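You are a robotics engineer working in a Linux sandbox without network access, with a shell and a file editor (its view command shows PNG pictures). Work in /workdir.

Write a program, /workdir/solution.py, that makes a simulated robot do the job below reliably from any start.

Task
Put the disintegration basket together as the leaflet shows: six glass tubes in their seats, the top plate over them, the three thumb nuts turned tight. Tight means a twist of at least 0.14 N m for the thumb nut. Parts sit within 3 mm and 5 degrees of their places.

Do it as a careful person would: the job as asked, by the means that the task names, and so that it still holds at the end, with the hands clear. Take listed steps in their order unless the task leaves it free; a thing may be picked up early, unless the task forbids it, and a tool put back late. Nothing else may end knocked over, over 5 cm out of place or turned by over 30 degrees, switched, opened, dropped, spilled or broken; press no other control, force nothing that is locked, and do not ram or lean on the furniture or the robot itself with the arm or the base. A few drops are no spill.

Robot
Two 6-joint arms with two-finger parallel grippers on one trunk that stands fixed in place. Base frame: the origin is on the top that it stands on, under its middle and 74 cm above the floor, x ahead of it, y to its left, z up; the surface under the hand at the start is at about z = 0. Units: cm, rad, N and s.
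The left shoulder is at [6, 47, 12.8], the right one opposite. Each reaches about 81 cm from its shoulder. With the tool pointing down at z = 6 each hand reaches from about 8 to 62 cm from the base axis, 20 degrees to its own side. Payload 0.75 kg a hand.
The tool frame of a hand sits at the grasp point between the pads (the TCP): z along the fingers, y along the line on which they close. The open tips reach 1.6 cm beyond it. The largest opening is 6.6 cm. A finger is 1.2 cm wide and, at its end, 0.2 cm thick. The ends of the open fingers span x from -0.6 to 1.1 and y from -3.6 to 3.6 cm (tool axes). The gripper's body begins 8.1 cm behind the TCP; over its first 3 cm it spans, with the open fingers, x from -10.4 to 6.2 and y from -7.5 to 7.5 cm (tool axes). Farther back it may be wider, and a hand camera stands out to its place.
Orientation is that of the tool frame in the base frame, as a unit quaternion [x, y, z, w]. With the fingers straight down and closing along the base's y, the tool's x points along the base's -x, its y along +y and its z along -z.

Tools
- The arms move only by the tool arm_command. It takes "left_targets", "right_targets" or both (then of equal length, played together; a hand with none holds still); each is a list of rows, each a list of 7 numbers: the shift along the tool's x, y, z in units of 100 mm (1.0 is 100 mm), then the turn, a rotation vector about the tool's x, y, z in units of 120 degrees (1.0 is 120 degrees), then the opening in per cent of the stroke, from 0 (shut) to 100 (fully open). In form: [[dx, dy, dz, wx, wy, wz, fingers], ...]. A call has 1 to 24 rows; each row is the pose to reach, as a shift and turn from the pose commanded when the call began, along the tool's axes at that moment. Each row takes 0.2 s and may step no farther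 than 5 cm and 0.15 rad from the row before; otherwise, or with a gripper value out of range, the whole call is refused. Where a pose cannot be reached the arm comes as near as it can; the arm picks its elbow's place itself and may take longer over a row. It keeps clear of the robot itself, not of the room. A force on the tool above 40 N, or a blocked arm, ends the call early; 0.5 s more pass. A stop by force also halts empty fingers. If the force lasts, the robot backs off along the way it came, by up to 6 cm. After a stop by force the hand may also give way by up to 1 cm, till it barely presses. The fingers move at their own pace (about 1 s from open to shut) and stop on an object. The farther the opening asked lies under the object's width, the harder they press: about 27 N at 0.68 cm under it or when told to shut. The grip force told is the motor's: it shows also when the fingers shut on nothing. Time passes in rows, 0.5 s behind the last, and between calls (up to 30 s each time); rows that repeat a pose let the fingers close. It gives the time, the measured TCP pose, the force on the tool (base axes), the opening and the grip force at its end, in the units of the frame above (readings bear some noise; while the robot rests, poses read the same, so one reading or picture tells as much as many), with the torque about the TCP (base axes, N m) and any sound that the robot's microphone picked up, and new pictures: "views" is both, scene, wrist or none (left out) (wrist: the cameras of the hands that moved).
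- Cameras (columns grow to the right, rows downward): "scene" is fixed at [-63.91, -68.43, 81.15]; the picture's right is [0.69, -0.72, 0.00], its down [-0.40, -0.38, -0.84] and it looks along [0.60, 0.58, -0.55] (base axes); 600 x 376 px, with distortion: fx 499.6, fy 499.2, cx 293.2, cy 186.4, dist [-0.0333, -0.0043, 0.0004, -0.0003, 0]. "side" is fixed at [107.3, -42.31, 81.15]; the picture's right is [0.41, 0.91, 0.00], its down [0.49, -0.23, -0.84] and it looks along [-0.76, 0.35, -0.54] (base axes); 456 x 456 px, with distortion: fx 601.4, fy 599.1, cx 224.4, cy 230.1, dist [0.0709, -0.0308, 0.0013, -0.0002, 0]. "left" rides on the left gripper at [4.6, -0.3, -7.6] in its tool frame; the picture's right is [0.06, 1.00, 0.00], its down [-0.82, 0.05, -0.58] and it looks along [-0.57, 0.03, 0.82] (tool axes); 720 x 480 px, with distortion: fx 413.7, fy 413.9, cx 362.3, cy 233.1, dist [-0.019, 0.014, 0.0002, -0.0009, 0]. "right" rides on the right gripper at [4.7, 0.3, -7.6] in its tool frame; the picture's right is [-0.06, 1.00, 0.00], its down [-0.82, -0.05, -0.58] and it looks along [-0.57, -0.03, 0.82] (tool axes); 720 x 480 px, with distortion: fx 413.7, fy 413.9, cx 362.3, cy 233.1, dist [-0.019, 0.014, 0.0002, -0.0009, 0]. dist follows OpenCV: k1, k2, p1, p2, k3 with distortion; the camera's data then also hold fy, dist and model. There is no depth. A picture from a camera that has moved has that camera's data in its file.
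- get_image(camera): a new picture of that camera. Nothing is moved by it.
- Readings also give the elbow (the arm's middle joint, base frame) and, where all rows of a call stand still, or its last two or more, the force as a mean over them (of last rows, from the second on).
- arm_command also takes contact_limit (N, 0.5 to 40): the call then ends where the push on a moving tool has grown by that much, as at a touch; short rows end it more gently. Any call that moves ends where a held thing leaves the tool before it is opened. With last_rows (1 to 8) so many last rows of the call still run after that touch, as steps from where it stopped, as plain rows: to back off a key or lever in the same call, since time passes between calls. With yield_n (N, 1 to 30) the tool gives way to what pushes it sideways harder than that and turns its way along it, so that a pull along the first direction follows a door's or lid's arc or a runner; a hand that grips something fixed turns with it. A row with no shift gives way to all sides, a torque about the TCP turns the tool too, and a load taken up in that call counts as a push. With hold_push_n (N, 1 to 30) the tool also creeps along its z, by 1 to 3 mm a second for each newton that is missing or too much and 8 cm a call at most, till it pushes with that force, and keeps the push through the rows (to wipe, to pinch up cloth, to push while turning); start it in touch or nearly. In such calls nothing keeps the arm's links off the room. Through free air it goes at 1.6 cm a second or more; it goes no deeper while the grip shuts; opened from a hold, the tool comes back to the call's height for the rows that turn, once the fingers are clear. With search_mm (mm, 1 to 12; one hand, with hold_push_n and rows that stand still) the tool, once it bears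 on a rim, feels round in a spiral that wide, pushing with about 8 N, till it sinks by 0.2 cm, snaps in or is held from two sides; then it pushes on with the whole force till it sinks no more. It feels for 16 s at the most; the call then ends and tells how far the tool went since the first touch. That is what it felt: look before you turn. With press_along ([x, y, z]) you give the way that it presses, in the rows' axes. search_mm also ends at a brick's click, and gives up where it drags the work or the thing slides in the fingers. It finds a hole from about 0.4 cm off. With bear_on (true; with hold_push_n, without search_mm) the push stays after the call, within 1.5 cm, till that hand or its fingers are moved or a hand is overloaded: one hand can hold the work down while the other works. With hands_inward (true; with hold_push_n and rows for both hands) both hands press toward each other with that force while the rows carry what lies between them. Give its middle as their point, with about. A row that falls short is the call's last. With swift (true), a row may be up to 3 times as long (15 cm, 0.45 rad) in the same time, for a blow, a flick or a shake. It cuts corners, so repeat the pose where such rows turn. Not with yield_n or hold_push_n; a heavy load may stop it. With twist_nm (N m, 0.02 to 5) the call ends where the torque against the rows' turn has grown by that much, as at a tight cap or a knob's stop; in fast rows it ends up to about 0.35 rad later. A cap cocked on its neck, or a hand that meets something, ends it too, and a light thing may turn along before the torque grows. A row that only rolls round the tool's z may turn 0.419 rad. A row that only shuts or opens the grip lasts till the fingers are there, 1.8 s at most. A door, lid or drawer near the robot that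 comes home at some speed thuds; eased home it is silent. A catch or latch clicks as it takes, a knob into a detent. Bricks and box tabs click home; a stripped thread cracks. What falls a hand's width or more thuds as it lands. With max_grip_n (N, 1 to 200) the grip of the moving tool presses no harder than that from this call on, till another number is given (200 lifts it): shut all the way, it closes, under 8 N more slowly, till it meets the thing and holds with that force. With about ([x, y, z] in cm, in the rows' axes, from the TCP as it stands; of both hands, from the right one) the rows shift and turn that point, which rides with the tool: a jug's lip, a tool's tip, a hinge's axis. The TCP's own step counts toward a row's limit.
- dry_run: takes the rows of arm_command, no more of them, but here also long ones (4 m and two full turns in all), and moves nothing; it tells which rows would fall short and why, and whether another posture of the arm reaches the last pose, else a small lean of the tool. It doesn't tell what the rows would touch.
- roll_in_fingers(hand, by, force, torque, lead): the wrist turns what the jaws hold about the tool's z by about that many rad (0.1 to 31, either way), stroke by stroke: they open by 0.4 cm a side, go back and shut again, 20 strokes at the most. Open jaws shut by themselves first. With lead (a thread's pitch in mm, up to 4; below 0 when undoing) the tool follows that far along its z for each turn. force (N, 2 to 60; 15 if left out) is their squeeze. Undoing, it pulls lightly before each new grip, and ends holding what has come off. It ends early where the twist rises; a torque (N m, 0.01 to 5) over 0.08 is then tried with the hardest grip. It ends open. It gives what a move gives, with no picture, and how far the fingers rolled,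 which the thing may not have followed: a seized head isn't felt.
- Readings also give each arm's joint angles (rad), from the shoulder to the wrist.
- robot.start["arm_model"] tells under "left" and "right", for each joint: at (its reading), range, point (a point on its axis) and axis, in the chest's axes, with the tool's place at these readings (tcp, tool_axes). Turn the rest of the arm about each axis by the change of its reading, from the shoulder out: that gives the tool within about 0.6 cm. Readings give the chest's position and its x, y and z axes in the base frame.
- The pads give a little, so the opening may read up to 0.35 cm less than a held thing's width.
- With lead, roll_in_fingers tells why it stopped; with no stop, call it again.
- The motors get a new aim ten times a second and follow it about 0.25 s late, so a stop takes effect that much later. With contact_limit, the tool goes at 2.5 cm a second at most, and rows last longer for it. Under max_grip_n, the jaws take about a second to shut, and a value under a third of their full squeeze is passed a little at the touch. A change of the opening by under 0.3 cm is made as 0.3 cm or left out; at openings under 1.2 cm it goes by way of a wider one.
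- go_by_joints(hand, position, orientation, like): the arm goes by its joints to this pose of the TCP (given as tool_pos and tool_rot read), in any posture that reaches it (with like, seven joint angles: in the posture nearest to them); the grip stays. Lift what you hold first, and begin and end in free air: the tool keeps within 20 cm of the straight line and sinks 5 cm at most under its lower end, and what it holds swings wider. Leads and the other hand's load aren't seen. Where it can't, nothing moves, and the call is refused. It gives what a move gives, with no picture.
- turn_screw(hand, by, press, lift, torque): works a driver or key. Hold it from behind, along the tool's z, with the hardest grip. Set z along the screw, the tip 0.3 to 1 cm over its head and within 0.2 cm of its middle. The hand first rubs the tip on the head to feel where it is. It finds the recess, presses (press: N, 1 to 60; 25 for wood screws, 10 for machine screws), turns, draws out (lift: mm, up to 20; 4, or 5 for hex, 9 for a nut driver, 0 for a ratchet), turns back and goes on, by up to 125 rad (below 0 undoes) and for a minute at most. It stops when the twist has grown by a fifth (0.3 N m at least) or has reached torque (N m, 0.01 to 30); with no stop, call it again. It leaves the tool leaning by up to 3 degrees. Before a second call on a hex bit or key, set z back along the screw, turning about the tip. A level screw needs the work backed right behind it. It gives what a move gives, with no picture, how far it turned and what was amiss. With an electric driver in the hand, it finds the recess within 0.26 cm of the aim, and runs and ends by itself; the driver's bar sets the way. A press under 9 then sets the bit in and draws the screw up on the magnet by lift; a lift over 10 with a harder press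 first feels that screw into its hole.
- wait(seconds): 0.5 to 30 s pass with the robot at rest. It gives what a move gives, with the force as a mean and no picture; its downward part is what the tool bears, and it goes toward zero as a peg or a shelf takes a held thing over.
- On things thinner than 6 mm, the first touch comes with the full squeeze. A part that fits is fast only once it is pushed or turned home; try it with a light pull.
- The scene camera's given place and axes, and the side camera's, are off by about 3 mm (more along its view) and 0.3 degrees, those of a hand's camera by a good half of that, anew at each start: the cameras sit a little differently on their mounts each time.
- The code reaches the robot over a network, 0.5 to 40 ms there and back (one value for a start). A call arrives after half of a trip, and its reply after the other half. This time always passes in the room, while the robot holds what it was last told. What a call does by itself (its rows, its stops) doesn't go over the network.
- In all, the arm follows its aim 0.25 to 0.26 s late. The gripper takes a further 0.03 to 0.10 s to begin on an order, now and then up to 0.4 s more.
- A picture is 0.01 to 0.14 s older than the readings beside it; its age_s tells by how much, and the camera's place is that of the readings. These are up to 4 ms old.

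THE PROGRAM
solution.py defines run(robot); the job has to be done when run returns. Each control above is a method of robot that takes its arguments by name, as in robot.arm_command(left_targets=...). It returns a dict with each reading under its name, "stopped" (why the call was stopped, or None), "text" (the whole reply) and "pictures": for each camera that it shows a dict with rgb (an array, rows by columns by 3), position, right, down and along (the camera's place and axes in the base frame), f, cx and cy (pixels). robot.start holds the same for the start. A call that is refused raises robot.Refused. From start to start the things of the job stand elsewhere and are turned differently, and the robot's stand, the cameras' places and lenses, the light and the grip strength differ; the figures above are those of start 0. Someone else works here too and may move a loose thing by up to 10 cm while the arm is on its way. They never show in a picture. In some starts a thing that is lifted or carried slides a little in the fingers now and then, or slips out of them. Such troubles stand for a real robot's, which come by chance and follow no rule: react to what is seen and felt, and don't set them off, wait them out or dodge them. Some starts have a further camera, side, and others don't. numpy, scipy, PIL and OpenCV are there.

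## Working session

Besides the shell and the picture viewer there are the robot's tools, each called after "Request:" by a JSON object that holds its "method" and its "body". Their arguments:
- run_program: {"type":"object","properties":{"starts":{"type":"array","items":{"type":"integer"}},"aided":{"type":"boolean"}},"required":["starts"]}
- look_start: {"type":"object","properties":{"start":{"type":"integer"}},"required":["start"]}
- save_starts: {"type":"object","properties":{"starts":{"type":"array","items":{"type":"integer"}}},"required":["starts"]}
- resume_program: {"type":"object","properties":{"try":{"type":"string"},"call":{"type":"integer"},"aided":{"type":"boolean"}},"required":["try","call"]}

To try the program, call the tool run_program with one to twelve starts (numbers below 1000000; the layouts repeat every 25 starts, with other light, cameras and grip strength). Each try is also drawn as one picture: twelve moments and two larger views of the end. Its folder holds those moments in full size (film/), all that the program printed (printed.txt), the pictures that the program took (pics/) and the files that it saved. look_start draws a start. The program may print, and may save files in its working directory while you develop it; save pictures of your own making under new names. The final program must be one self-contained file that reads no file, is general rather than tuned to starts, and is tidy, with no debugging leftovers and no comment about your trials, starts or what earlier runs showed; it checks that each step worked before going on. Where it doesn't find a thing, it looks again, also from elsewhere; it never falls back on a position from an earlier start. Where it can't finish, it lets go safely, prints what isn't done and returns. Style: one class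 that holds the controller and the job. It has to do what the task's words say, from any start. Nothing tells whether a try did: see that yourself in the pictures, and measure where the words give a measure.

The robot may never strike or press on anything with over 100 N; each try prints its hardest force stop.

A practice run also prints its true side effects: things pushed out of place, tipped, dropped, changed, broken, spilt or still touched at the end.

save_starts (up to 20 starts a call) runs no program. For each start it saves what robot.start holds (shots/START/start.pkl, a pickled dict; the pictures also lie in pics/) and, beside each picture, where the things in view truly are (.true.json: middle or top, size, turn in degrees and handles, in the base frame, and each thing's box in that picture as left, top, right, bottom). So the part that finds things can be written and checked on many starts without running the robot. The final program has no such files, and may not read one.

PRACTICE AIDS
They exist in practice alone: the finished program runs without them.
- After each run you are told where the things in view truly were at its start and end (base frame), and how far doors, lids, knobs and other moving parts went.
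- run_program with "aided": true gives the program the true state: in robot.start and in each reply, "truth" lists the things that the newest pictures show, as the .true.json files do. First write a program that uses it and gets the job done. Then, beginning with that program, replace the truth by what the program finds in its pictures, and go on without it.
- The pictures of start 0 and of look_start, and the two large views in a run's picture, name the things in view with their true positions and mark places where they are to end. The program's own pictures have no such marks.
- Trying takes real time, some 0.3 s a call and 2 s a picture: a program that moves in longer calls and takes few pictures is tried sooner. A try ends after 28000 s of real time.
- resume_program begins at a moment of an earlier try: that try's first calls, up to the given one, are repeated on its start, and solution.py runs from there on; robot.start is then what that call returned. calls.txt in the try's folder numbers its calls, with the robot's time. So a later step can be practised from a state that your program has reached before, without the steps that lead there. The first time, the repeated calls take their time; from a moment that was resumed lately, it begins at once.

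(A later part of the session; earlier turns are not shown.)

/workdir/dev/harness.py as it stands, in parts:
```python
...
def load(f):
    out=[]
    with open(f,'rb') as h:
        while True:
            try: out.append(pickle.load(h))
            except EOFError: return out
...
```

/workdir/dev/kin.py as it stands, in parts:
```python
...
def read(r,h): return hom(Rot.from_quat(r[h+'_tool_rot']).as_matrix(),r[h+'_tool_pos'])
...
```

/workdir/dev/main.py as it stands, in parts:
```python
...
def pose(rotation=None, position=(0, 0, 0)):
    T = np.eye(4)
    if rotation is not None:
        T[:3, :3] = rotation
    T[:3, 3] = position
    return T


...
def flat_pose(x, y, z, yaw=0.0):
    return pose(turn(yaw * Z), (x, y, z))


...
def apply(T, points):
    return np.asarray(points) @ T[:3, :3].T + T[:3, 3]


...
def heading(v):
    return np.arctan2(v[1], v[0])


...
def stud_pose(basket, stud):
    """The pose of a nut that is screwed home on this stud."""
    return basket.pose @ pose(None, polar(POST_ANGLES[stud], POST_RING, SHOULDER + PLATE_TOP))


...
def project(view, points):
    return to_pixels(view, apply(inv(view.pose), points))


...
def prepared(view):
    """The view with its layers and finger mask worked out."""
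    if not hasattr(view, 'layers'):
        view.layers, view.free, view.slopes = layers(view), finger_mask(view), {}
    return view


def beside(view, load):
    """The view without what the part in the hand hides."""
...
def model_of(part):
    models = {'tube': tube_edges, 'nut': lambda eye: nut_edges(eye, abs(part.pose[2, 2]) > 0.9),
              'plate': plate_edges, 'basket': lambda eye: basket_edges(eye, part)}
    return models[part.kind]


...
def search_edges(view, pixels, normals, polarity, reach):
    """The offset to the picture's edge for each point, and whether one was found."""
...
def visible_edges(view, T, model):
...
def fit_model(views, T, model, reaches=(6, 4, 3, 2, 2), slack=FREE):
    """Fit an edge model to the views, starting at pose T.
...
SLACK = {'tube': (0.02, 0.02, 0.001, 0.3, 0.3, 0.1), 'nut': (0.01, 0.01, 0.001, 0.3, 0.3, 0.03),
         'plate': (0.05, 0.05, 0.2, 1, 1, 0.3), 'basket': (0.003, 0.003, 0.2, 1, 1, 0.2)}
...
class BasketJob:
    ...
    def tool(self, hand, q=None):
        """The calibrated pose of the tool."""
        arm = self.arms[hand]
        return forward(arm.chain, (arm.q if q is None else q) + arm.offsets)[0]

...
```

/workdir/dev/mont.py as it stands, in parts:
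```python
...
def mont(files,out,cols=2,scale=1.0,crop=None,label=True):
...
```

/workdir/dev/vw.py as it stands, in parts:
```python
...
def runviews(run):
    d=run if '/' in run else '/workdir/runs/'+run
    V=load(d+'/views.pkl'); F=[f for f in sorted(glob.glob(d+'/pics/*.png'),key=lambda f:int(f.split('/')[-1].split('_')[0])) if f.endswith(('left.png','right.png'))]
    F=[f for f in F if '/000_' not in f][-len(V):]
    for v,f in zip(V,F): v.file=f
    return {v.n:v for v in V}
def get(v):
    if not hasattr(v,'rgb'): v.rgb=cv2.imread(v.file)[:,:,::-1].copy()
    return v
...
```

```bash
cd /workdir; cp -r src bak/src_ctx8; cat dev/trace_.py; cat dev/at.py; cat dev/e31.py dev/e30.py; cat dev/tt.sh; cat dev/e32.py
```

```text
"""dev wrapper: logs steps, keeps view records and checkpoints"""
from main import *
from harness import *
import main,re,os,time,traceback,sys,glob
np.set_printoptions(precision=2,suppress=True,linewidth=200)
class Stop(BaseException): pass
class Job(BasketJob):
    steps=0
    def log(s,*a):
        with open('trace.txt','a') as f: print(f'[{s.robot.n+s.robot.base} {s.robot.clock:.0f}s]',*a,file=f)
    def look(s,h):
        v=super().look(h); v.n=s.robot.n+s.robot.base
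        a=s.arms[h]; m=Record(**{k:x for k,x in vars(v).items() if k!='rgb'}); m.truth=s.robot.truth; m.load=a.load and Record(**vars(a.load))
        m.basket=s.basket and pickle.loads(pickle.dumps(s.basket))
        with open('views.pkl','ab') as f: pickle.dump(m,f)
        return v
    def near(s,name,p):
        T=[t for t in s.robot.truth or [] if name in t['name'] and 'holder' not in t['name']]
        if not T: return ''
        t=min(T,key=lambda t:norm(t['centre']-p)); return f"err {p-t['centre']} t{t['tilt']}"
    def centre(s,kind,T): return apply(T,{'tube':TUBE_L/2,'nut':.6,'plate':2.33,'basket':4.575}[kind]*Z)
    def relocate(s,part,view,*a,**k):
        b=part.pose
        try: f=super().relocate(part,view,*a,**k)
        except Trouble: s.log('  relocate FAILED',part.kind,b[:3,3]); raise
        s.log('  see',part.kind,part.pose[:3,3],'d',difference(part.pose,b)[2:]*(57,1,1,1),'%.2f/%d'%(f.score,f.count),s.near({'basket':'frame'}.get(part.kind,part.kind),s.centre(part.kind,part.pose))); return f
    def see_load(s,view):
        l=s.arms[view.hand].load; f=super().see_load(view)
        s.log('  held',l.kind,l.held[:3,3],l.held[:3,2],'%.2f'%f.score,s.near(l.kind,s.centre(l.kind,f.pose))); return f
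    def survey(s,*a):
        if s.__dict__.pop('skip',0): return
        s.log('survey'); super().survey(*a)
        s.log('  found',len(s.boards),[(p.kind[0],*np.round(s.centre(p.kind,p.pose),1).tolist(),float(round(getattr(p,"merit",p.pose[2,2]),2))) for p in s.parts])
    def move(s,h,goal,step=1.0,**o):
        super().move(h,goal,step,**o)
        if o.get('learn') is False: s.log('  press lag',(s.tool(h)-goal)[:3,3],'F',s.arms[h].force)
    def sink(s,h,goal,point,depth):
        n=s.robot.n; q=s.arms[h].q; r=super().sink(h,goal,point,depth)
        s.log('  SUNK %.2f/%.2f'%(r,depth),'calls',s.robot.n-n,'off',(apply(s.tool(h),point)-apply(goal,point))[:2],'F',s.arms[h].force); return r
    def grip(s,h,w,**o):
        r=super().grip(h,w,**o); s.log('  grip',h,'%.2f'%w,'->',r,s.tool(h)[:3,3]); return r
    def next_step(s):
        s.steps+=1; pickle.dump(({k:v for k,v in s.__dict__.items() if k!='robot'},{}),open(f'ck_{s.robot.n+s.robot.base}.pkl','wb'))
        b=s.basket; s.log('STEP',s.steps,sorted(b.filled),b.capped,b.nuts,b.tight,'cpu %.0f'%time.process_time())
        if s.until and s.until(s): raise Stop()
        try: super().next_step()
        except (Trouble,ValueError) as t:
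            s.log('TROUBLE',t,[f'{f.name}:{f.lineno}' for f in traceback.extract_tb(t.__traceback__) if 'main' in f.filename][1:]); s.troubles+=1
            if s.troubles>s.most: raise Stop()
            raise
for name in ('take','set_down','mate','shift_basket','stand_tube','tighten','recover'):
    if hasattr(BasketJob,name):
        def f(s,*a,_n=name,**k):
            s.log(' '+_n,*[x.kind for x in a if hasattr(x,'kind')],*['z %s o %.1f c %.1f'%(x.pose[:3,2],x.opening,x.cost) for x in a if hasattr(x,'back')]); return getattr(BasketJob,_n)(s,*a,**k)
        setattr(Job,name,f)
def go(robot,until=None,most=3,ck=None,cls=Job,first=None):
    R=Proxy(robot); R.base=0; t0=time.time(); cls.until=staticmethod(until) if until else None; cls.most=most; cls.troubles=0
    try:
        if ck:
            j,_=restore(cls,R,ck); j.troubles=0; R.base=int(re.findall(r'ck_(\d+)',ck)[0])
            if first: first(j); raise Stop()
            j.skip=True; j.__dict__.setdefault('setbacks',0)
        else: j=cls(R)
        j.assemble()
    except Stop: pass
    b=j.basket
    print('END',b and (len(b.filled),b.capped,b.nuts,b.tight),'troubles',j.troubles,'calls',R.n,'sim %.0f real %.0f cpu %.0f'%(R.clock,time.time()-t0,time.process_time()))
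def _tr(s,stud):
    p=stud_pose(s.basket,stud)[:3,3]
    T=[t for t in s.robot.truth or [] if t['name']=='thumb nut']; F=[t for t in s.robot.truth or [] if 'frame' in t['name'] or t['name']=='basket top plate']
    t=min(T,key=lambda t:norm(t['centre']-p)) if T else None
    return (t and (t['centre'],t['yaw'],t['tilt'])),[(f['centre'],f['yaw']) for f in F[:1]]
def _centre(s,h,stud,*a,**k):
    r=BasketJob.see_nut(s,h,stud,*a,**k); s.log('  nut height %.2f'%r,'yaw %.0f'%np.degrees(heading(s.basket.pose[:3,0])),_tr(s,stud)); return r
def _stroke(s,h,an,tw):
    n=s.robot.n; r=BasketJob.stroke(s,h,an,tw)
    if r!='easy':
        x=[x for x in s.robot.recent if 'twist_nm' in x[0]][-1][1]
        s.log('  stroke',r,'ask %.3f angle %.1f'%(tw,an),'twist %.3f'%x[h+'_ft_torque'][2],'open',x[h+'_opening'],(x['stopped'] or '')[:70])
    return r
def _note(s,r):
    if hasattr(s,'robot') and hasattr(s.robot,'base'):
        L=[l for l in r.get('text','').split('\n') if any(w in l for w in ('crack','sound','click','hear','thud'))]
        if L: s.log('   TEXT',L)
    return BasketJob.note(s,r)
Job.see_nut=_centre; Job.stroke=_stroke; Job.note=_note
import pickle,glob,re,numpy as np
from harness import *
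import main
from main import *
np.set_printoptions(precision=2,suppress=True,linewidth=200)
_L={}
def log(run):
    if run not in _L: _L[run]=[x for x in load(f'/workdir/runs/{run}/log.pkl') if 'refused' not in x[2]]
    return _L[run]
def job_at(run,n,base=0):
    cks=sorted(int(re.findall(r'ck_(\d+)',f)[0]) for f in glob.glob(f'/workdir/runs/{run}/ck_*.pkl'))
    c=max(k for k in cks if k<=n)
    j,_=restore(BasketJob,None,f'/workdir/runs/{run}/ck_{c}.pkl')
    L=log(run)
    for k in range(n-base,0,-1):
        if 'left_tool_pos' in L[k][2]: j.note(L[k][2]); break
    V=[v for v in load(f'/workdir/runs/{run}/views.pkl') if v.n<=n]
    if V and V[-1].n>=c:
        j.basket.__dict__.update(V[-1].basket.__dict__)
    for a in j.arms.values(): a.fingers=a.opening
    return j
def worst(j,hand,q,skin,solids):
    arm=j.arms[hand]; T,_,J=forward(arm.chain,q+arm.offsets)
    P=np.vstack([apply(T,skin[:,:3]),np.linspace(J[2],J[4],8)]); need=np.r_[skin[:,3],np.full(8,5.)]
    D=np.array([distances(P,[s])-need for s in solids]); k,i=np.unravel_index(D.argmin(),D.shape)
    return D.min(),k,len(solids),(skin[i,:3] if i<len(skin) else 'forearm'),P[i]
from trace_ import *
def run(robot): go(robot,most=4)
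from trace_ import *
def run(robot): go(robot,most=2,ck=open('/workdir/dev/ck.txt').read().strip())
#!/bin/bash
# tt.sh RUN FROM TO : trace between call numbers, without the easy strokes
awk -v a=$2 -v b=$3 '{n=substr($1,2)+0; if(n>=a&&n<=b)print}' /workdir/runs/$1/trace.txt | grep -vE "stroke False ask 0.210 twist (-|0.0).* open 1.[89]" | cut -c1-${4:-170}
from trace_ import *
import itertools
class K(Job):
    def mate(s,h,places,clear,entry,rest):
        a=s.arms[h]; load,basket=a.load,s.basket
        def goal(place,height,off=0.): return shifted(basket.pose@place.offset,height*Z+off)@inv(load.held)
        def measure():
            v=BasketJob.look(s,h); BasketJob.see_load(s,v); BasketJob.relocate(s,basket,v)
        place=s.best(h,[Record(**vars(p),pose=goal(p,0),back=(clear+1.5)*Z,opening=load.width+.7) for p in places],-.2)
        s.travel(h,place.hover); measure(); s.settle(h,goal(place,clear),.12,load.held[:3,3],.2)
        for k,(r,mode) in enumerate(itertools.product((.1,.15,.1,.15,.2),'ABCD')):
            s.settle(h,goal(place,entry+.5),.2,load.held[:3,3]); measure(); point=load.held[:3,3]; held=load.held; b0=basket.pose
            g=goal(place,entry); sunk=BasketJob.sink(s,h,goal(place,entry,polar(2.4*k,r)),point,entry-rest)
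            def st():
                p=apply(s.tool(h),point)-apply(g,point); return p
            p0=st(); res=[]; t0=s.robot.clock
            if sunk<.4:
                for rep in range(2):
                    T=s.tool(h); P=apply(T,point); aim=a.aim
                    def wig(dx,yaw): return aim+s.joint_steps(h,pose(turn(yaw*Z),P+dx)@shifted(T,-P),point)[0]
                    back=(apply(g,point)-P)*(1,1,0)*0
                    if mode=='A': s.send(h,[wig(polar(t,.35*min(1,t/4)),0) for t in np.arange(1,15)*.8]+[aim]*2)
                    if mode=='B': s.send(h,[wig(0,.14*y) for y in (1,0,-1,0,1,0,-1,0,1,0,-1,0,0)])
                    if mode=='C': s.send(h,[wig(polar(t,.3*min(1,t/4)),.07*(-1)**i) for i,t in enumerate(np.arange(1,15)*.8)]+[aim]*2)
                    if mode=='D':
                        rep_=s.note(s.robot.arm_command(**{h+'_targets':[[0.,0,0,0,0,0,0]]*2},hold_push_n=6,search_mm=3)); s.log('   txt',rep_['stopped'],rep_['text'][:300].replace('\n',' / '))
                    res.append(round(-st()[2],2))
                    if res[-1]>.3 or mode=='D': break
            t1=s.robot.clock; measure()
            s.log('TRIAL',mode,r,'first %.2f'%sunk,p0[:2],'->',res,'dt %.0f'%(t1-t0),'frame',(basket.pose-b0)[:2,3],'held',(load.held-held)[:3,3],'F',a.force)
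            s.move(h,shifted(s.tool(h),(goal(place,entry+.5)-s.tool(h))[2,3]*Z))
            if mode=='D' and res:
                s.move(h,shifted(s.tool(h),.5*Z)); s.jump(h,a.q)
        raise Stop()
def run(robot): go(robot,most=0,ck='/workdir/runs/035_start18/ck_76.pkl',cls=K)
```

```bash
cd /workdir; dev/tt.sh 035_start0 1385 1475 200
```

```text
[1390 1803s]   grip right 0.00 -> 1.83 [ 33.81 -39.56   1.84]
[1392 1805s]   held nut [ 0.13 -0.    1.97] [ 0. -0. -1.] 1.00 err [-0.11 -0.2  -0.14] t1
[1392 1805s]  mate
[1395 1814s]   held nut [0.12 0.   1.97] [ 0.01 -0.   -1.  ] 0.97 err [-0.09 -0.25 -0.05] t0
[1395 1814s]   see basket [19.01  2.13  0.  ] d [0.06 0.17 0.01 0.05] 0.70/131 err [-0.1  -0.17 -0.02] t0
[1397 1816s]   held nut [0.12 0.   1.97] [ 0. -0. -1.] 0.95 err [-0.09 -0.33 -0.08] t1
[1397 1816s]   see basket [19.03  2.14  0.06] d [0.   0.02 0.01 0.06] 0.72/121 err [-0.08 -0.17  0.04] t0
[1410 1827s]   SUNK 0.18/0.55 calls 13 off [-0.01 -0.1 ] F [ -6.2 -18.2   0.9]
[1415 1831s]   held nut [0.11 0.   1.97] [ 0. -0. -1.] 0.93 err [-0.11 -0.27 -0.06] t1
[1415 1831s]   see basket [19.04  2.13  0.06] d [ 0.02  0.01 -0.01 -0.01] 0.71/121 err [-0.08 -0.18  0.03] t0
[1427 1842s]   SUNK 0.20/0.55 calls 12 off [-0.03  0.03] F [ 5.7 14.3 13.7]
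[1430 1844s]   held nut [0.1  0.   1.96] [ 0.01 -0.   -1.  ] 0.95 err [-0.1  -0.31 -0.11] t1
[1430 1844s]   see basket [19.09  2.14  0.07] d [0.07 0.04 0.01 0.01] 0.72/120 err [-0.04 -0.18  0.04] t0
[1436 1849s]   SUNK 0.22/0.55 calls 6 off [ 0.04 -0.05] F [-1.1 -6.1  5.4]
[1439 1851s]   held nut [0.1  0.   1.96] [ 0.01 -0.   -1.  ] 0.95 err [-0.07 -0.28 -0.14] t1
[1439 1851s]   see basket [19.07  2.15  0.05] d [ 0.03 -0.01  0.01 -0.01] 0.68/120 err [-0.05 -0.17  0.03] t0
[1447 1858s]   SUNK 0.06/0.55 calls 8 off [-0.04 -0.02] F [-0.1 -0.5  4.5]
[1450 1860s]   held nut [0.1  0.   1.96] [ 0.01 -0.   -1.  ] 0.95 err [-0.11 -0.28 -0.04] t1
[1450 1860s]   see basket [19.07  2.16  0.07] d [-0.01 -0.    0.01  0.02] 0.69/120 err [-0.05 -0.16  0.04] t0
[1458 1868s]   SUNK -0.33/0.55 calls 8 off [-0.01 -0.08] F [-2.  -7.3  0.6]
[1460 1870s] TROUBLE the nut does not go into its place ['next_nut:1882', 'put_nut_on:1891', 'mate:1734']
[1460 1870s]  recover
[1461 1871s]  set_down
[1463 1876s]   held nut [0.1  0.   1.96] [ 0.01 -0.   -1.  ] 0.97 err [-0.22 -0.21  0.04] t0
[1465 1879s]   press lag [-0.03  0.03  0.18] F [-0.9  1.7 12.4]
[1467 1882s]   grip right 2.83 -> 2.83 [  5.89 -14.49   1.97]
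[1469 1888s] survey
```

```bash
cd /workdir; cat dev/vw.py dev/d8.py dev/crop.py dev/d14.py dev/mates.py; cat dev/harness.py
```

```text
"""vw.py RUN N [N..]: overlays of the views taken at these calls"""
import sys; sys.path.insert(0,'/workdir/dev')
from main import *
from harness import *
import glob,mont
np.set_printoptions(precision=2,suppress=True,linewidth=200)
def runviews(run):
    d=run if '/' in run else '/workdir/runs/'+run
    V=load(d+'/views.pkl'); F=[f for f in sorted(glob.glob(d+'/pics/*.png'),key=lambda f:int(f.split('/')[-1].split('_')[0])) if f.endswith(('left.png','right.png'))]
    F=[f for f in F if '/000_' not in f][-len(V):]
    for v,f in zip(V,F): v.file=f
    return {v.n:v for v in V}
def get(v):
    if not hasattr(v,'rgb'): v.rgb=cv2.imread(v.file)[:,:,::-1].copy()
    return v
if __name__=='__main__':
    V=runviews(sys.argv[1]); ims=[]; raw='raw' in sys.argv
    for n in sys.argv[2:]:
        if n=='raw': continue
        v=get(V[max(k for k in V if k<=int(n))]); im=v.rgb[:,:,::-1].copy()
        if v.load and not raw: overlay(v,v.tool@v.load.held,model_of(v.load),im)
        if v.basket and not raw: overlay(beside(v,v.load) if v.load else v,v.basket.pose,model_of(v.basket),im)
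        cv2.putText(im,n,(4,16),0,.6,(0,255,255),2); ims.append(im)
    mont.mont(ims,'/workdir/v/a.png',2 if len(ims)>1 else 1,1.0 if len(ims)>1 else 1.8)
import sys; sys.path.insert(0,'/workdir/dev')
from vw import *
run=sys.argv[1]; V=runviews(run); ims=[]
for n in sys.argv[2:]:
    v=get(V[max(k for k in V if k<=int(n))]); im=v.rgb[:,:,::-1].copy()
    cv2.putText(im,str(v.n),(4,16),0,.6,(0,255,255),2); ims.append(im)
mont.mont(ims,'/workdir/v/a.png',2,.85)
"""crop.py RUN N..: enlarged crops round the held part with its fit"""
from vw import *
V=runviews(sys.argv[1]); ims=[]; Ns=sorted(V)
for n in sys.argv[2:]:
    v=get(V[int(n)]); nxt=V[Ns[min(Ns.index(int(n))+1,len(Ns)-1)]]; L=nxt.load or v.load; T=v.tool@L.held
    c=project(v,apply(T,[.8*Z]))[0].astype(int); k=3
    im=cv2.resize(v.rgb[c[1]-60:c[1]+60,c[0]-60:c[0]+60,::-1],None,fx=k,fy=k,interpolation=cv2.INTER_CUBIC)
    M,E,px,nn=visible_edges(prepared(v),T,model_of(L))
    for p in px: cv2.circle(im,tuple(((p-c+60+.5)*k).astype(int)),1,(0,255,0),-1)
    cv2.putText(im,n,(4,16),0,.6,(0,255,255),2); ims.append(im)
mont.mont(ims,'/workdir/v/a.png',4,1.0)
import sys; sys.path.insert(0,'/workdir/dev')
from vw import *
class J(BasketJob):
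    def __init__(s): s.arms={h:Record() for h in HANDS}
ims=[]
for a in sys.argv[1:]:
    run,n=a.split(':'); V=runviews(run); v=get(V[max(k for k in V if k<=int(n))])
    j=J(); A=j.arms[v.hand]; A.load=v.load; A.opening=v.opening; b=v.basket; j.see_load(v); j.relocate(b,v)
    T=v.tool@v.load.held; c=project(v,T[None,:3,3])[0].astype(int); S=4; w=60
    x0,y0=max(c[0]-w-15,0),max(c[1]-w,0); im=cv2.resize(v.rgb[y0:y0+2*w,x0:x0+2*w+30,::-1],None,fx=S,fy=S,interpolation=cv2.INTER_CUBIC)
    for vv,P,m in ((v,T,tube_edges),(beside(v,v.load),b.pose,model_of(b))):
        M,E,px,nn=visible_edges(prepared(vv),P,m); off,ok=search_edges(vv,px,nn,E[:,9],3)
        for p,g in zip(px,ok&(abs(off)<1.5)): cv2.circle(im,tuple((((p-(x0,y0))+.5)*S).astype(int)),1,(0,255,0) if g else (0,0,255),-1)
    cv2.putText(im,a,(4,16),0,.6,(0,255,255),2); ims.append(im)
mont.mont(ims,'/workdir/v/a.png',2,1)
import sys,glob,re
for d in sorted(x for p in sys.argv[1:] for x in glob.glob(f'/workdir/runs/{p}_start*')):
    out=[]; kind='?'; n=None
    for l in open(d+'/trace.txt'):
        if m:=re.search(r' take (\w+) z \[(.*?)\]',l): kind=m[1][0]+('~' if float(m[2].split()[2])>-.99 else '')
        if '  mate' in l: out.append([kind,0,''])
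        if 'SUNK' in l: out[-1][1]+=1
        if 'TROUBLE' in l and ('mate' in l or 'insert_tube' in l or 'put_nut_on' in l) and out: out[-1][2]='!'
    print(d[14:],' '.join(f'{k}{n}{e}' for k,n,e in out))
import pickle, time, os
import numpy as np
class Proxy:
    """logs every call; pictures are not kept (they lie in pics/)"""
    def __init__(s,robot,name='log.pkl'):
        s.r=robot; s.start=robot.start; s.Refused=robot.Refused; s.n=0; s.f=open(name,'wb'); s.truth=robot.start.get('truth'); s.t0=time.time(); s.clock=0; s.recent=[]
        s.put(('start',{},s.slim(robot.start)))
    def slim(s,r):
        r=dict(r)
        if 'pictures' in r: r['pictures']={c:{k:v for k,v in p.items() if k!='rgb'} for c,p in r['pictures'].items()}
        return r
    def put(s,x): pickle.dump(x,s.f); s.f.flush()
    def __getattr__(s,name):
        def call(**k):
            try: r=getattr(s.r,name)(**k)
            except s.Refused as e:
                s.put((name,k,dict(refused=str(e)))); raise
            s.recent=s.recent[-5:]+[(k,s.slim(r))]; s.n+=1; s.put((name,k,s.slim(r))); s.clock=r.get('clock',s.clock)
            if r.get('truth'): s.truth=r['truth']
            return r
        return call
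def load(f):
    out=[]
    with open(f,'rb') as h:
        while True:
            try: out.append(pickle.load(h))
            except EOFError: return out
def slimview(v):
    import copy
    v=copy.copy(v)
    for a in ('layers','free','slopes'):
        if hasattr(v,a): delattr(v,a)
    return v
def save(j,R,tag,**extra):
    d={k:v for k,v in j.__dict__.items() if k!='robot'}
    pickle.dump((d,extra),open(f'ck_{tag}.pkl','wb')); print('checkpoint',tag,'call',R.n)
def restore(cls,R,path):
    j=cls.__new__(cls); d,extra=pickle.load(open(path,'rb')); j.__dict__.update(d); j.robot=R
    return j,extra
def overlay(v,T,model,im=None):
    import main,cv2
    im=v.rgb[:,:,::-1].copy() if im is None else im
    M,E,px,n=main.visible_edges(main.prepared(v),T,model)
    if len(E):
        off,ok=main.search_edges(v,px,n,E[:,9],3)
        for p,g in zip(px,ok&(abs(off)<1+.5*(abs(E[:,9])>1))): im[int(round(p[1])),int(round(p[0]))]=(0,255,0) if g else (0,0,255)
    return im
def pack(v):
    import cv2
    v=slimview(v); v.png=cv2.imencode('.png',v.rgb)[1]; del v.rgb; return v
def unpack(v):
    import cv2
    if not hasattr(v,'rgb'): v.rgb=cv2.imdecode(v.png,1)
    return v
def true_pose(t):
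    """pose of a part from its truth record (axis direction unknown for tilted ones)"""
    import main
    c=np.array(t['centre']); h={'basket tube':3.9,'thumb nut':.6,'basket top plate':2.35,'basket frame':4.6}[t['name']]
    R=main.turn(np.radians(t['yaw'])*main.Z)
    return main.pose(R,c-h*main.Z)
def true_foot(L):
    import main
    t=[t for t in L if 'leaf' in t['name']][0]; y=np.radians(t['yaw']+90); c=np.array(t['centre'])*(1,1,0)
    return main.flat_pose(*(c-9.65*main.polar(y)),y)
DATA={s:f'/workdir/runs/017_start{s}' for s in (0,6,15,17)}; DATA.update({s:f'/workdir/runs/018_start{s}' for s in (1,4,10,14,21,22,23,24)})
def views(s,tags=('cal','survey')):
    V=pickle.load(open(DATA[s]+'/views.pkl','rb'))
    return [unpack(v) for v in V if (v.tag if isinstance(v.tag,str) else v.tag[0]) in tags]
def shift(s):
    import lay
    d,_=pickle.load(open(DATA[s]+'/ck_cal.pkl','rb'))
    return np.r_[d['frame'].pose[:2,3]-[t['centre'] for t in lay.layout(s) if t['name']=='basket frame'][0][:2],0]
```

```bash
cd /workdir; python3 dev/vw.py 035_start0 1397 1415 1430 1450; dev/tt.sh 035_start0 1600 1900 200 | grep -E "SUNK|STEP|TROUBLE|held nut" | head -40
```

```text
[1647 2096s] STEP 29 [0, 1, 2, 3, 4, 5] True {0, 1} {0, 1} cpu 122
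[1662 2115s]   held nut [ 0.01 -0.    1.96] [-0.  0. -1.] 1.00 err [-0.14 -0.28 -0.14] t0
[1664 2119s]   held nut [ 0.   -0.01  1.95] [ 0.  0. -1.] 0.92 err [-0.05 -0.24 -0.11] t0
[1670 2124s]   held nut [ 0.   -0.01  1.95] [ 0.  0. -1.] 0.97 err [-0.03 -0.3  -0.07] t0
[1677 2130s]   SUNK 0.40/0.55 calls 7 off [-0.17  0.05] F [ -5.5 -18.2  -2.5]
[1678 2130s]   held nut [ 0.   -0.    1.95] [ 0.  0. -1.] 0.97 err [-0.09 -0.2  -0.13] t1
[1682 2135s] STEP 30 [0, 1, 2, 3, 4, 5] True {0, 1, 2} {0, 1} cpu 123
[1812 2333s] TROUBLE the basket has slipped out of the fork ['tighten:1965', 'screw:1996']
```

View /workdir/v/a.png

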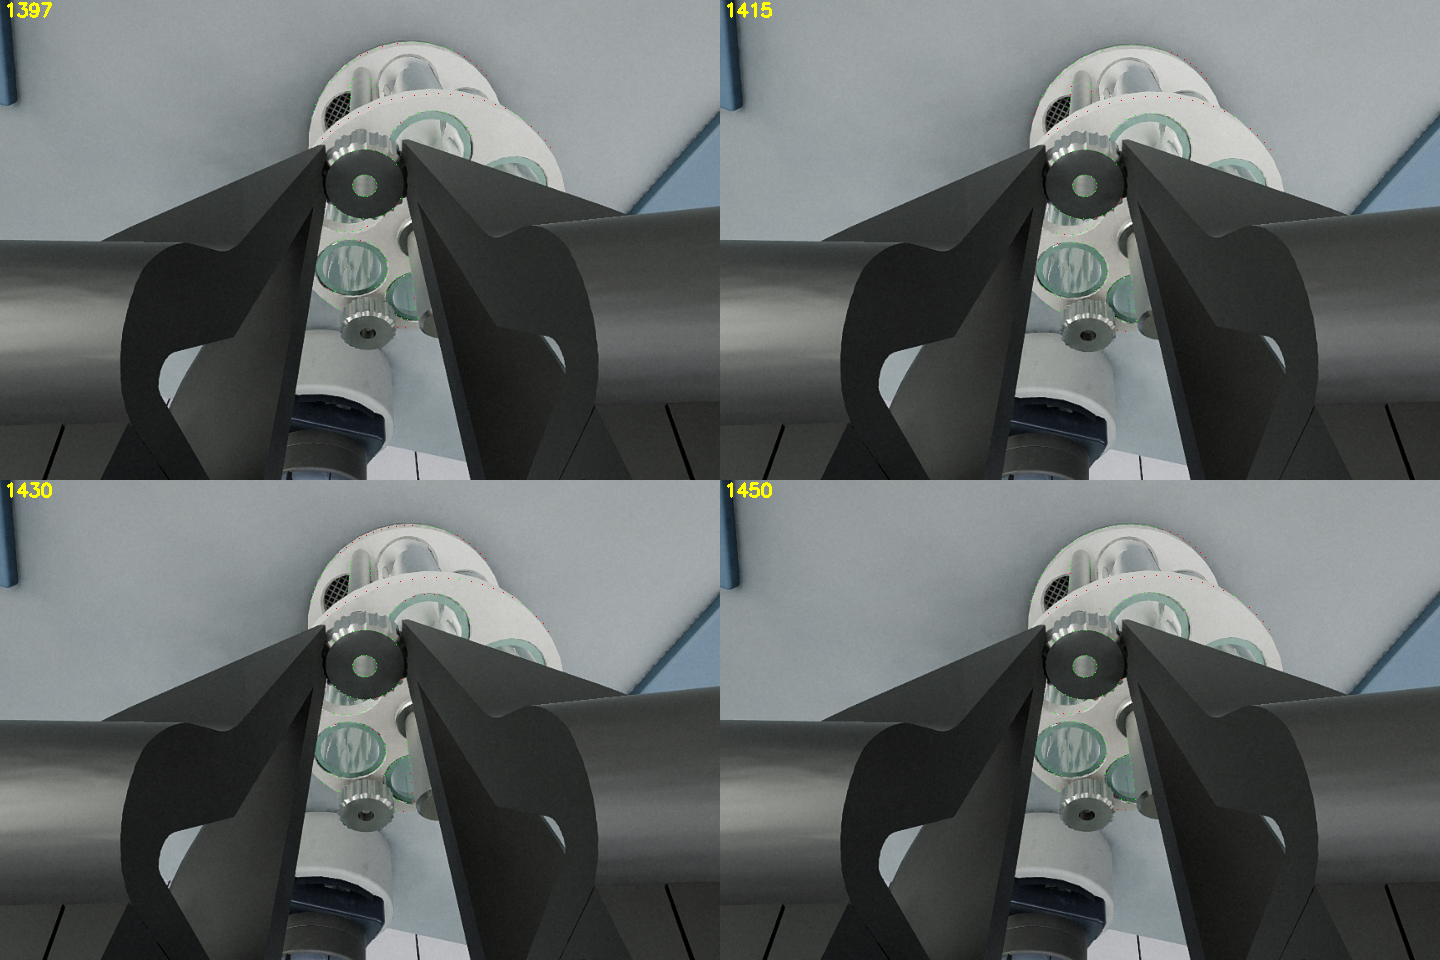

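```bash
cd /workdir; cat > dev/zoom.py <<'E'
"""zoom.py RUN N x0 y0 x1 y1 [raw]: enlarged part of a view with the overlay"""
import sys; sys.path.insert(0,'/workdir/dev')
from vw import *
V=runviews(sys.argv[1]); x0,y0,x1,y1=map(int,sys.argv[3:7]); ims=[]
for n in sys.argv[2].split(','):
    v=get(V[max(k for k in V if k<=int(n))]); S=max(1,int((1300 if ',' not in sys.argv[2] else 700)/max(x1-x0,1.3*(y1-y0))))
    im=cv2.resize(v.rgb[y0:y1,x0:x1,::-1],None,fx=S,fy=S,interpolation=cv2.INTER_CUBIC)
    L=[] if 'raw' in sys.argv else ([(v,v.tool@v.load.held,model_of(v.load))] if v.load else [])+[(beside(v,v.load) if v.load else v,v.basket.pose,model_of(v.basket))]
    for vv,P,m in L:
        M,E,px,nn=visible_edges(prepared(vv),P,m); off,ok=search_edges(vv,px,nn,E[:,9],3)
        for p,g in zip(px,ok&(abs(off)<1.5)): cv2.circle(im,tuple((((p-(x0,y0))+.5)*S).astype(int)),2,(0,255,0) if g else (0,0,255),-1)
    if 'raw' not in sys.argv:
        for k in range(3):
            p=project(v,apply(stud_pose(v.basket,k),[(0,0,1.0)]))[0]; cv2.putText(im,'+%d'%k,tuple((((p-(x0,y0))+.5)*S).astype(int)+(-7,5)),0,.6,(255,0,255),2)
    cv2.putText(im,str(v.n),(4,16),0,.6,(0,255,255),2); ims.append(im)
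mont.mont(ims,'/workdir/v/a.png',2 if len(ims)>1 else 1,1)
E
python3 dev/zoom.py 035_start0 1395,1415 270 30 590 380
```

```text
(no output)
```

View /workdir/v/a.png

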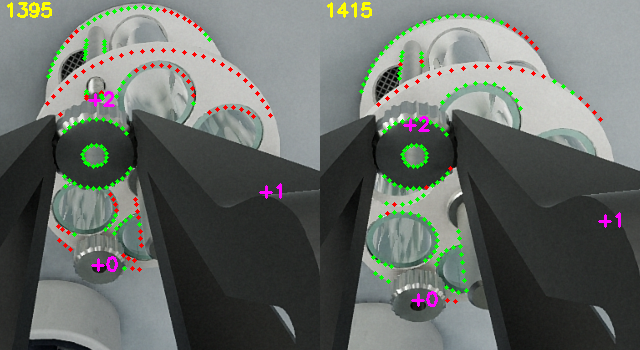

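```bash
cd /workdir; cat > dev/d16.py <<'E'
import sys,re; sys.path.insert(0,'/workdir/dev')
from vw import *
for run in sys.argv[1:]:
    V=runviews(run); L=open(f'/workdir/runs/{run}/trace.txt').read().split('\n'); first=True; print(run)
    for i,l in enumerate(L):
        if '  mate' in l: first=True; cnt=sum('SUNK' in x for x in __import__('itertools').takewhile(lambda x:'STEP' not in x,L[i:]))
        if 'SUNK' in l and first:
            first=False; n=int(re.match(r'\[(\d+)',L[i-1])[1]); v=get(V[n]); b=v.basket; w=beside(v,v.load)
            T=flat_pose(*b.pose[:3,3],heading(b.pose[:3,0]))
            f=fit_model([w],T,model_of(b),(6,4,3,2,2),SLACK['basket']); g=fit_model([w],f.pose,model_of(b),(6,4,3,2,2),(.02,.02,.2,1,1,.2))
            P=(v.tool@v.load.held)[:3,3]-.5*Z; p=apply(inv(f.pose),P)
            print(n,v.load.kind,len(b.filled),'tries',cnt,l.split('SUNK')[1][:10],'score %.2f -> %.2f /%d'%(f.score,g.score,g.count),'tilt',g.pose[:2,2]*1000,'shift',apply(g.pose,p)-P)
            del v.rgb,v.layers,v.free,v.slopes
E
python3 dev/d16.py 035_start0 035_start18 035_start13 034_start22
```

```text
035_start0
144 tube 0 tries 12  0.10/0.78 score 0.99 -> 0.99 /146 tilt [ 0.88 -0.73] shift [-0.  0. -0.]
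339 tube 1 tries 2  0.03/0.78 score 0.83 -> 0.83 /115 tilt [-1.42 -1.57] shift [0. 0. 0.]
383 tube 2 tries 2  -0.01/0.7 score 0.67 -> 0.69 /125 tilt [-5.86 -6.41] shift [ 0.02  0.   -0.02]
434 tube 3 tries 5  -0.03/0.7 score 0.71 -> 0.72 /151 tilt [-1.06  0.38] shift [ 0. -0. -0.]
502 tube 4 tries 2  -0.00/0.7 score 0.79 -> 0.79 /131 tilt [1.91 4.57] shift [-0.   -0.01  0.  ]
539 tube 5 tries 7  0.05/0.78 score 0.84 -> 0.82 /156 tilt [-3.02 -1.34] shift [0.01 0.   0.  ]
652 plate 6 tries 1  1.61/1.60 score 0.87 -> 0.89 /66 tilt [12.3  -5.61] shift [ 0.01 -0.01 -0.01]
689 nut 6 tries 1  0.50/0.55 score 0.91 -> 0.92 /104 tilt [-3.23  0.57] shift [-0.01  0.   -0.  ]
918 nut 6 tries 1  0.56/0.55 score 0.99 -> 0.97 /102 tilt [4.99 2.91] shift [0.   0.   0.01]
1397 nut 6 tries 5  0.18/0.55 score 0.61 -> 0.68 /122 tilt [-5.35 -4.98] shift [ 0.02 -0.    0.06]
1537 nut 6 tries 5  0.30/0.55 score 0.66 -> 0.72 /93 tilt [16.02  3.95] shift [ 0.1   0.05 -0.02]
1670 nut 6 tries 1  0.40/0.55 score 0.62 -> 0.66 /97 tilt [13.55  6.98] shift [ 0.08  0.07 -0.03]
035_start18
98 tube 0 tries 12  -0.03/0.7 score 0.92 -> 0.91 /138 tilt [ 2.7  -1.16] shift [-0.    0.   -0.01]
316 tube 0 tries 4  -0.05/0.7 score 0.97 -> 0.96 /128 tilt [0.41 1.98] shift [0. 0. 0.]
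380 tube 1 tries 12  -0.06/0.7 score 0.94 -> 0.93 /122 tilt [-0.88  1.41] shift [ 0. -0.  0.]
548 tube 2 tries 7  -0.03/0.7 score 0.95 -> 0.95 /121 tilt [ 1.15 -0.09] shift [-0.  0.  0.]
655 tube 3 tries 3  -0.04/0.7 score 0.92 -> 0.91 /127 tilt [-1.29 -0.36] shift [ 0.  0. -0.]
790 tube 4 tries 2  -0.03/0.7 score 0.87 -> 0.88 /125 tilt [-0.54  3.12] shift [ 0. -0.  0.]
918 tube 5 tries 1  0.70/0.78 score 0.87 -> 0.88 /159 tilt [2.56 1.03] shift [-0. -0.  0.]
947 plate 6 tries 2  0.09/1.60 score 0.81 -> 0.80 /69 tilt [3.64 9.74] shift [-0.  0.  0.]
989 nut 6 tries 5  0.23/0.55 score 0.83 -> 0.82 /92 tilt [-1.49 -0.38] shift [-0.  0. -0.]
1120 nut 6 tries 1  0.48/0.55 score 0.91 -> 0.91 /99 tilt [5.03 2.33] shift [0.01 0.   0.01]
035_start13
128 tube 0 tries 1  0.68/0.78 score 0.90 -> 0.90 /145 tilt [0.26 0.2 ] shift [-0. -0.  0.]
165 tube 1 tries 1  0.78/0.78 score 0.97 -> 0.96 /146 tilt [-0.06  2.18] shift [-0. -0.  0.]
194 tube 2 tries 1  0.74/0.78 score 0.83 -> 0.83 /133 tilt [-1.21  1.97] shift [-0.  0. -0.]
228 tube 3 tries 1  0.71/0.78 score 0.91 -> 0.91 /121 tilt [0.06 1.63] shift [-0. -0.  0.]
260 tube 4 tries 1  0.76/0.78 score 0.86 -> 0.88 /146 tilt [-3.16  0.1 ] shift [0. 0. 0.]
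292 tube 5 tries 1  0.73/0.78 score 0.68 -> 0.67 /143 tilt [-0.42  3.88] shift [-0. -0.  0.]
327 plate 6 tries 1  1.44/1.60 score 0.80 -> 0.84 /70 tilt [-10.9    3.19] shift [-0.02 -0.01  0.02]
365 nut 6 tries 3  0.23/0.55 score 0.74 -> 0.76 /103 tilt [3.63 5.  ] shift [0.01 0.03 0.  ]
827 nut 6 tries 1  0.54/0.55 score 0.82 -> 0.81 /83 tilt [ 7.06 -2.33] shift [ 0.01  0.   -0.01]
034_start22
130 tube 0 tries 3  -0.06/0.7 score 0.90 -> 0.90 /135 tilt [-1.02 -0.6 ] shift [ 0.    0.   -0.01]
180 tube 1 tries 6  0.08/0.78 score 0.94 -> 0.94 /122 tilt [-3.34  3.  ] shift [0. 0. 0.]
257 tube 2 tries 1  0.69/0.78 score 0.89 -> 0.90 /116 tilt [-1.65  3.03] shift [ 0. -0. -0.]
298 tube 3 tries 6  -0.22/0.7 score 0.95 -> 0.96 /121 tilt [-0.09  2.17] shift [-0. -0.  0.]
447 tube 4 tries 5  -0.04/0.7 score 0.91 -> 0.90 /105 tilt [-3.15  1.44] shift [ 0. -0.  0.]
563 tube 5 tries 1  0.74/0.78 score 0.86 -> 0.86 /138 tilt [3.43 2.44] shift [-0.01 -0.    0.  ]
605 plate 6 tries 1  1.57/1.60 score 0.76 -> 0.82 /72 tilt [ -3.97 -16.21] shift [ 0.   -0.02  0.01]
646 nut 6 tries 1  0.46/0.55 score 0.90 -> 0.90 /97 tilt [1.38 4.09] shift [0.   0.01 0.  ]
847 nut 6 tries 2  0.06/0.55 score 0.78 -> 0.88 /103 tilt [ 8.37 -0.83] shift [ 0.06 -0.01  0.03]
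1045 nut 6 tries 1  0.49/0.55 score 0.89 -> 0.88 /103 tilt [6.72 2.1 ] shift [ 0.01  0.   -0.02]
```

```bash
cd /workdir; dev/tt.sh 035_start18 965 1030 170; cd dev; python3 crop.py 035_start18 $(python3 -c "
from vw import *
V=runviews('035_start18'); print(*[n for n in sorted(V) if 980<=n<=1012 and V[n].load][:4])")
```

```text
[967 1066s]   SUNK 1.59/1.60 calls 11 off [ 0.09 -0.01] F [ -3.6 -13.6   0.9]
[969 1069s]   grip right 1.79 -> 1.78 [20.62  0.16 11.7 ]
[971 1071s]   see basket [20.49 -0.4  -0.01] d [-0.62 -0.07 -0.06 -0.03] 0.89/208 err [-0.   -0.19 -0.03] t0
[971 1071s] STEP 12 [0, 1, 2, 3, 4, 5] True set() set() cpu 63
[973 1075s]  take nut z [ 0. -0. -1.] o 3.4 c -3.3
[975 1076s]   see nut [ 23.86 -30.53   0.96] d [-0.   -0.02 -0.01 -0.01] 1.00/52 err [ 0.06 -0.13  0.16] t0
[981 1082s]   grip right 0.00 -> 1.82 [ 23.91 -30.42   2.75]
[983 1084s]   held nut [-0.39 -0.02  2.13] [ 0.12 -0.   -0.99] 0.80 err [ 0.22  0.13 -0.2 ] t1
[983 1084s]  mate
[985 1088s]   held nut [-0.39 -0.03  2.13] [ 0.12 -0.   -0.99] 0.83 err [-0.04 -0.09 -0.25] t6
[985 1088s]   see basket [20.58 -0.42  0.02] d [ 0.27  0.09 -0.02  0.03] 0.91/104 err [ 0.07 -0.2  -0.  ] t0
[989 1091s]   held nut [-0.4  -0.02  2.13] [ 0.12 -0.   -0.99] 0.85 err [-0.09 -0.13 -0.27] t7
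[989 1091s]   see basket [20.61 -0.41  0.02] d [ 0.03  0.03  0.01 -0.01] 0.83/92 err [ 0.1  -0.2  -0.01] t0
[995 1097s]   SUNK 0.23/0.55 calls 6 off [-0.01 -0.01] F [ 0.3 -0.2  9.4]
[998 1099s]   held nut [-0.39 -0.02  2.13] [ 0.12 -0.   -0.99] 0.90 err [-0.09 -0.08 -0.32] t6
[998 1099s]   see basket [20.58 -0.43  0.02] d [ 0.03 -0.02 -0.03  0.01] 0.79/91 err [ 0.07 -0.22 -0.  ] t0
[1005 1105s]   SUNK 0.26/0.55 calls 7 off [-0.01  0.04] F [-2.1 -4.2  7.8]
[1006 1105s]   held nut [-0.39 -0.03  2.13] [ 0.12 -0.   -0.99] 0.83 err [-0.09 -0.15 -0.28] t6
[1006 1105s]   see basket [20.6  -0.4   0.03] d [0.07 0.02 0.03 0.  ] 0.88/92 err [ 0.09 -0.2   0.  ] t0
[1009 1107s]   held nut [-0.39 -0.02  2.13] [ 0.12 -0.   -0.99] 0.90 err [-0.13 -0.18 -0.28] t6
[1009 1107s]   see basket [20.6  -0.43  0.04] d [-0.17  0.   -0.03  0.02] 0.83/89 err [ 0.09 -0.23  0.02] t0
[1020 1118s]   SUNK 0.27/0.55 calls 11 off [-0.03 -0.04] F [ -3.8 -11.5   3.7]
[1021 1118s]   held nut [-0.39 -0.02  2.13] [ 0.11 -0.   -0.99] 0.88 err [-0.1  -0.07 -0.28] t6
[1021 1118s]   see basket [20.59 -0.4   0.03] d [ 0.07 -0.01  0.03 -0.01] 0.92/88 err [ 0.08 -0.2   0.01] t0
[1024 1120s]   held nut [-0.39 -0.02  2.13] [ 0.11 -0.   -0.99] 0.90 err [-0.03 -0.14 -0.29] t6
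[1024 1120s]   see basket [20.61 -0.36 -0.01] d [ 0.11  0.02  0.04 -0.04] 0.77/88 err [ 0.1  -0.16 -0.03] t0
[1030 1125s]   SUNK 0.24/0.55 calls 6 off [0.07 0.09] F [-3.2 -7.6  7.1]
```

View /workdir/v/a.png

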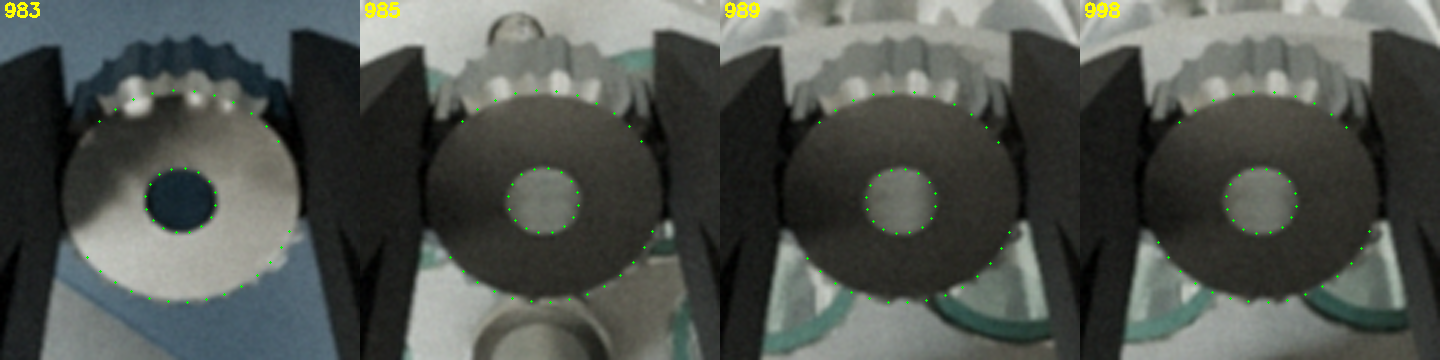

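```bash
cd /workdir/dev; python3 - <<'E'
from vw import *
V=runviews('035_start18')
for n in sorted(V):
    if 972<=n<=990:
        v=V[n]; print(n,v.opening,v.tool[:3,3],v.tool[:3,2],v.load and v.load.held[:3,3],[(t['centre'],t['tilt']) for t in v.truth if t['name']=='thumb nut' and norm(np.array(t['centre'])-v.tool[:3,3])<4])
E
```

```text
973 6.57 [ 23.13 -31.56   8.86] [-0.01 -0.   -1.  ] None []
975 3.37 [ 23.85 -30.36   5.9 ] [-0. -0. -1.] None []
979 3.37 [ 23.88 -30.46   2.74] [-0.01 -0.01 -1.  ] None [([23.8, -30.4, 1.4], 0)]
983 1.82 [ 23.88 -30.37   5.94] [ 0. -0. -1.] [-0.01 -0.03  2.13] [([23.9, -30.3, 4.6], 1)]
985 1.82 [23.02 -3.6  13.51] [ 0.09 -0.09 -0.99] [-0.39 -0.02  2.13] [([23.0, -3.4, 12.2], 6)]
989 1.82 [23.18 -3.64 11.69] [ 0.09 -0.09 -0.99] [-0.39 -0.03  2.13] [([23.2, -3.4, 10.4], 7)]
```

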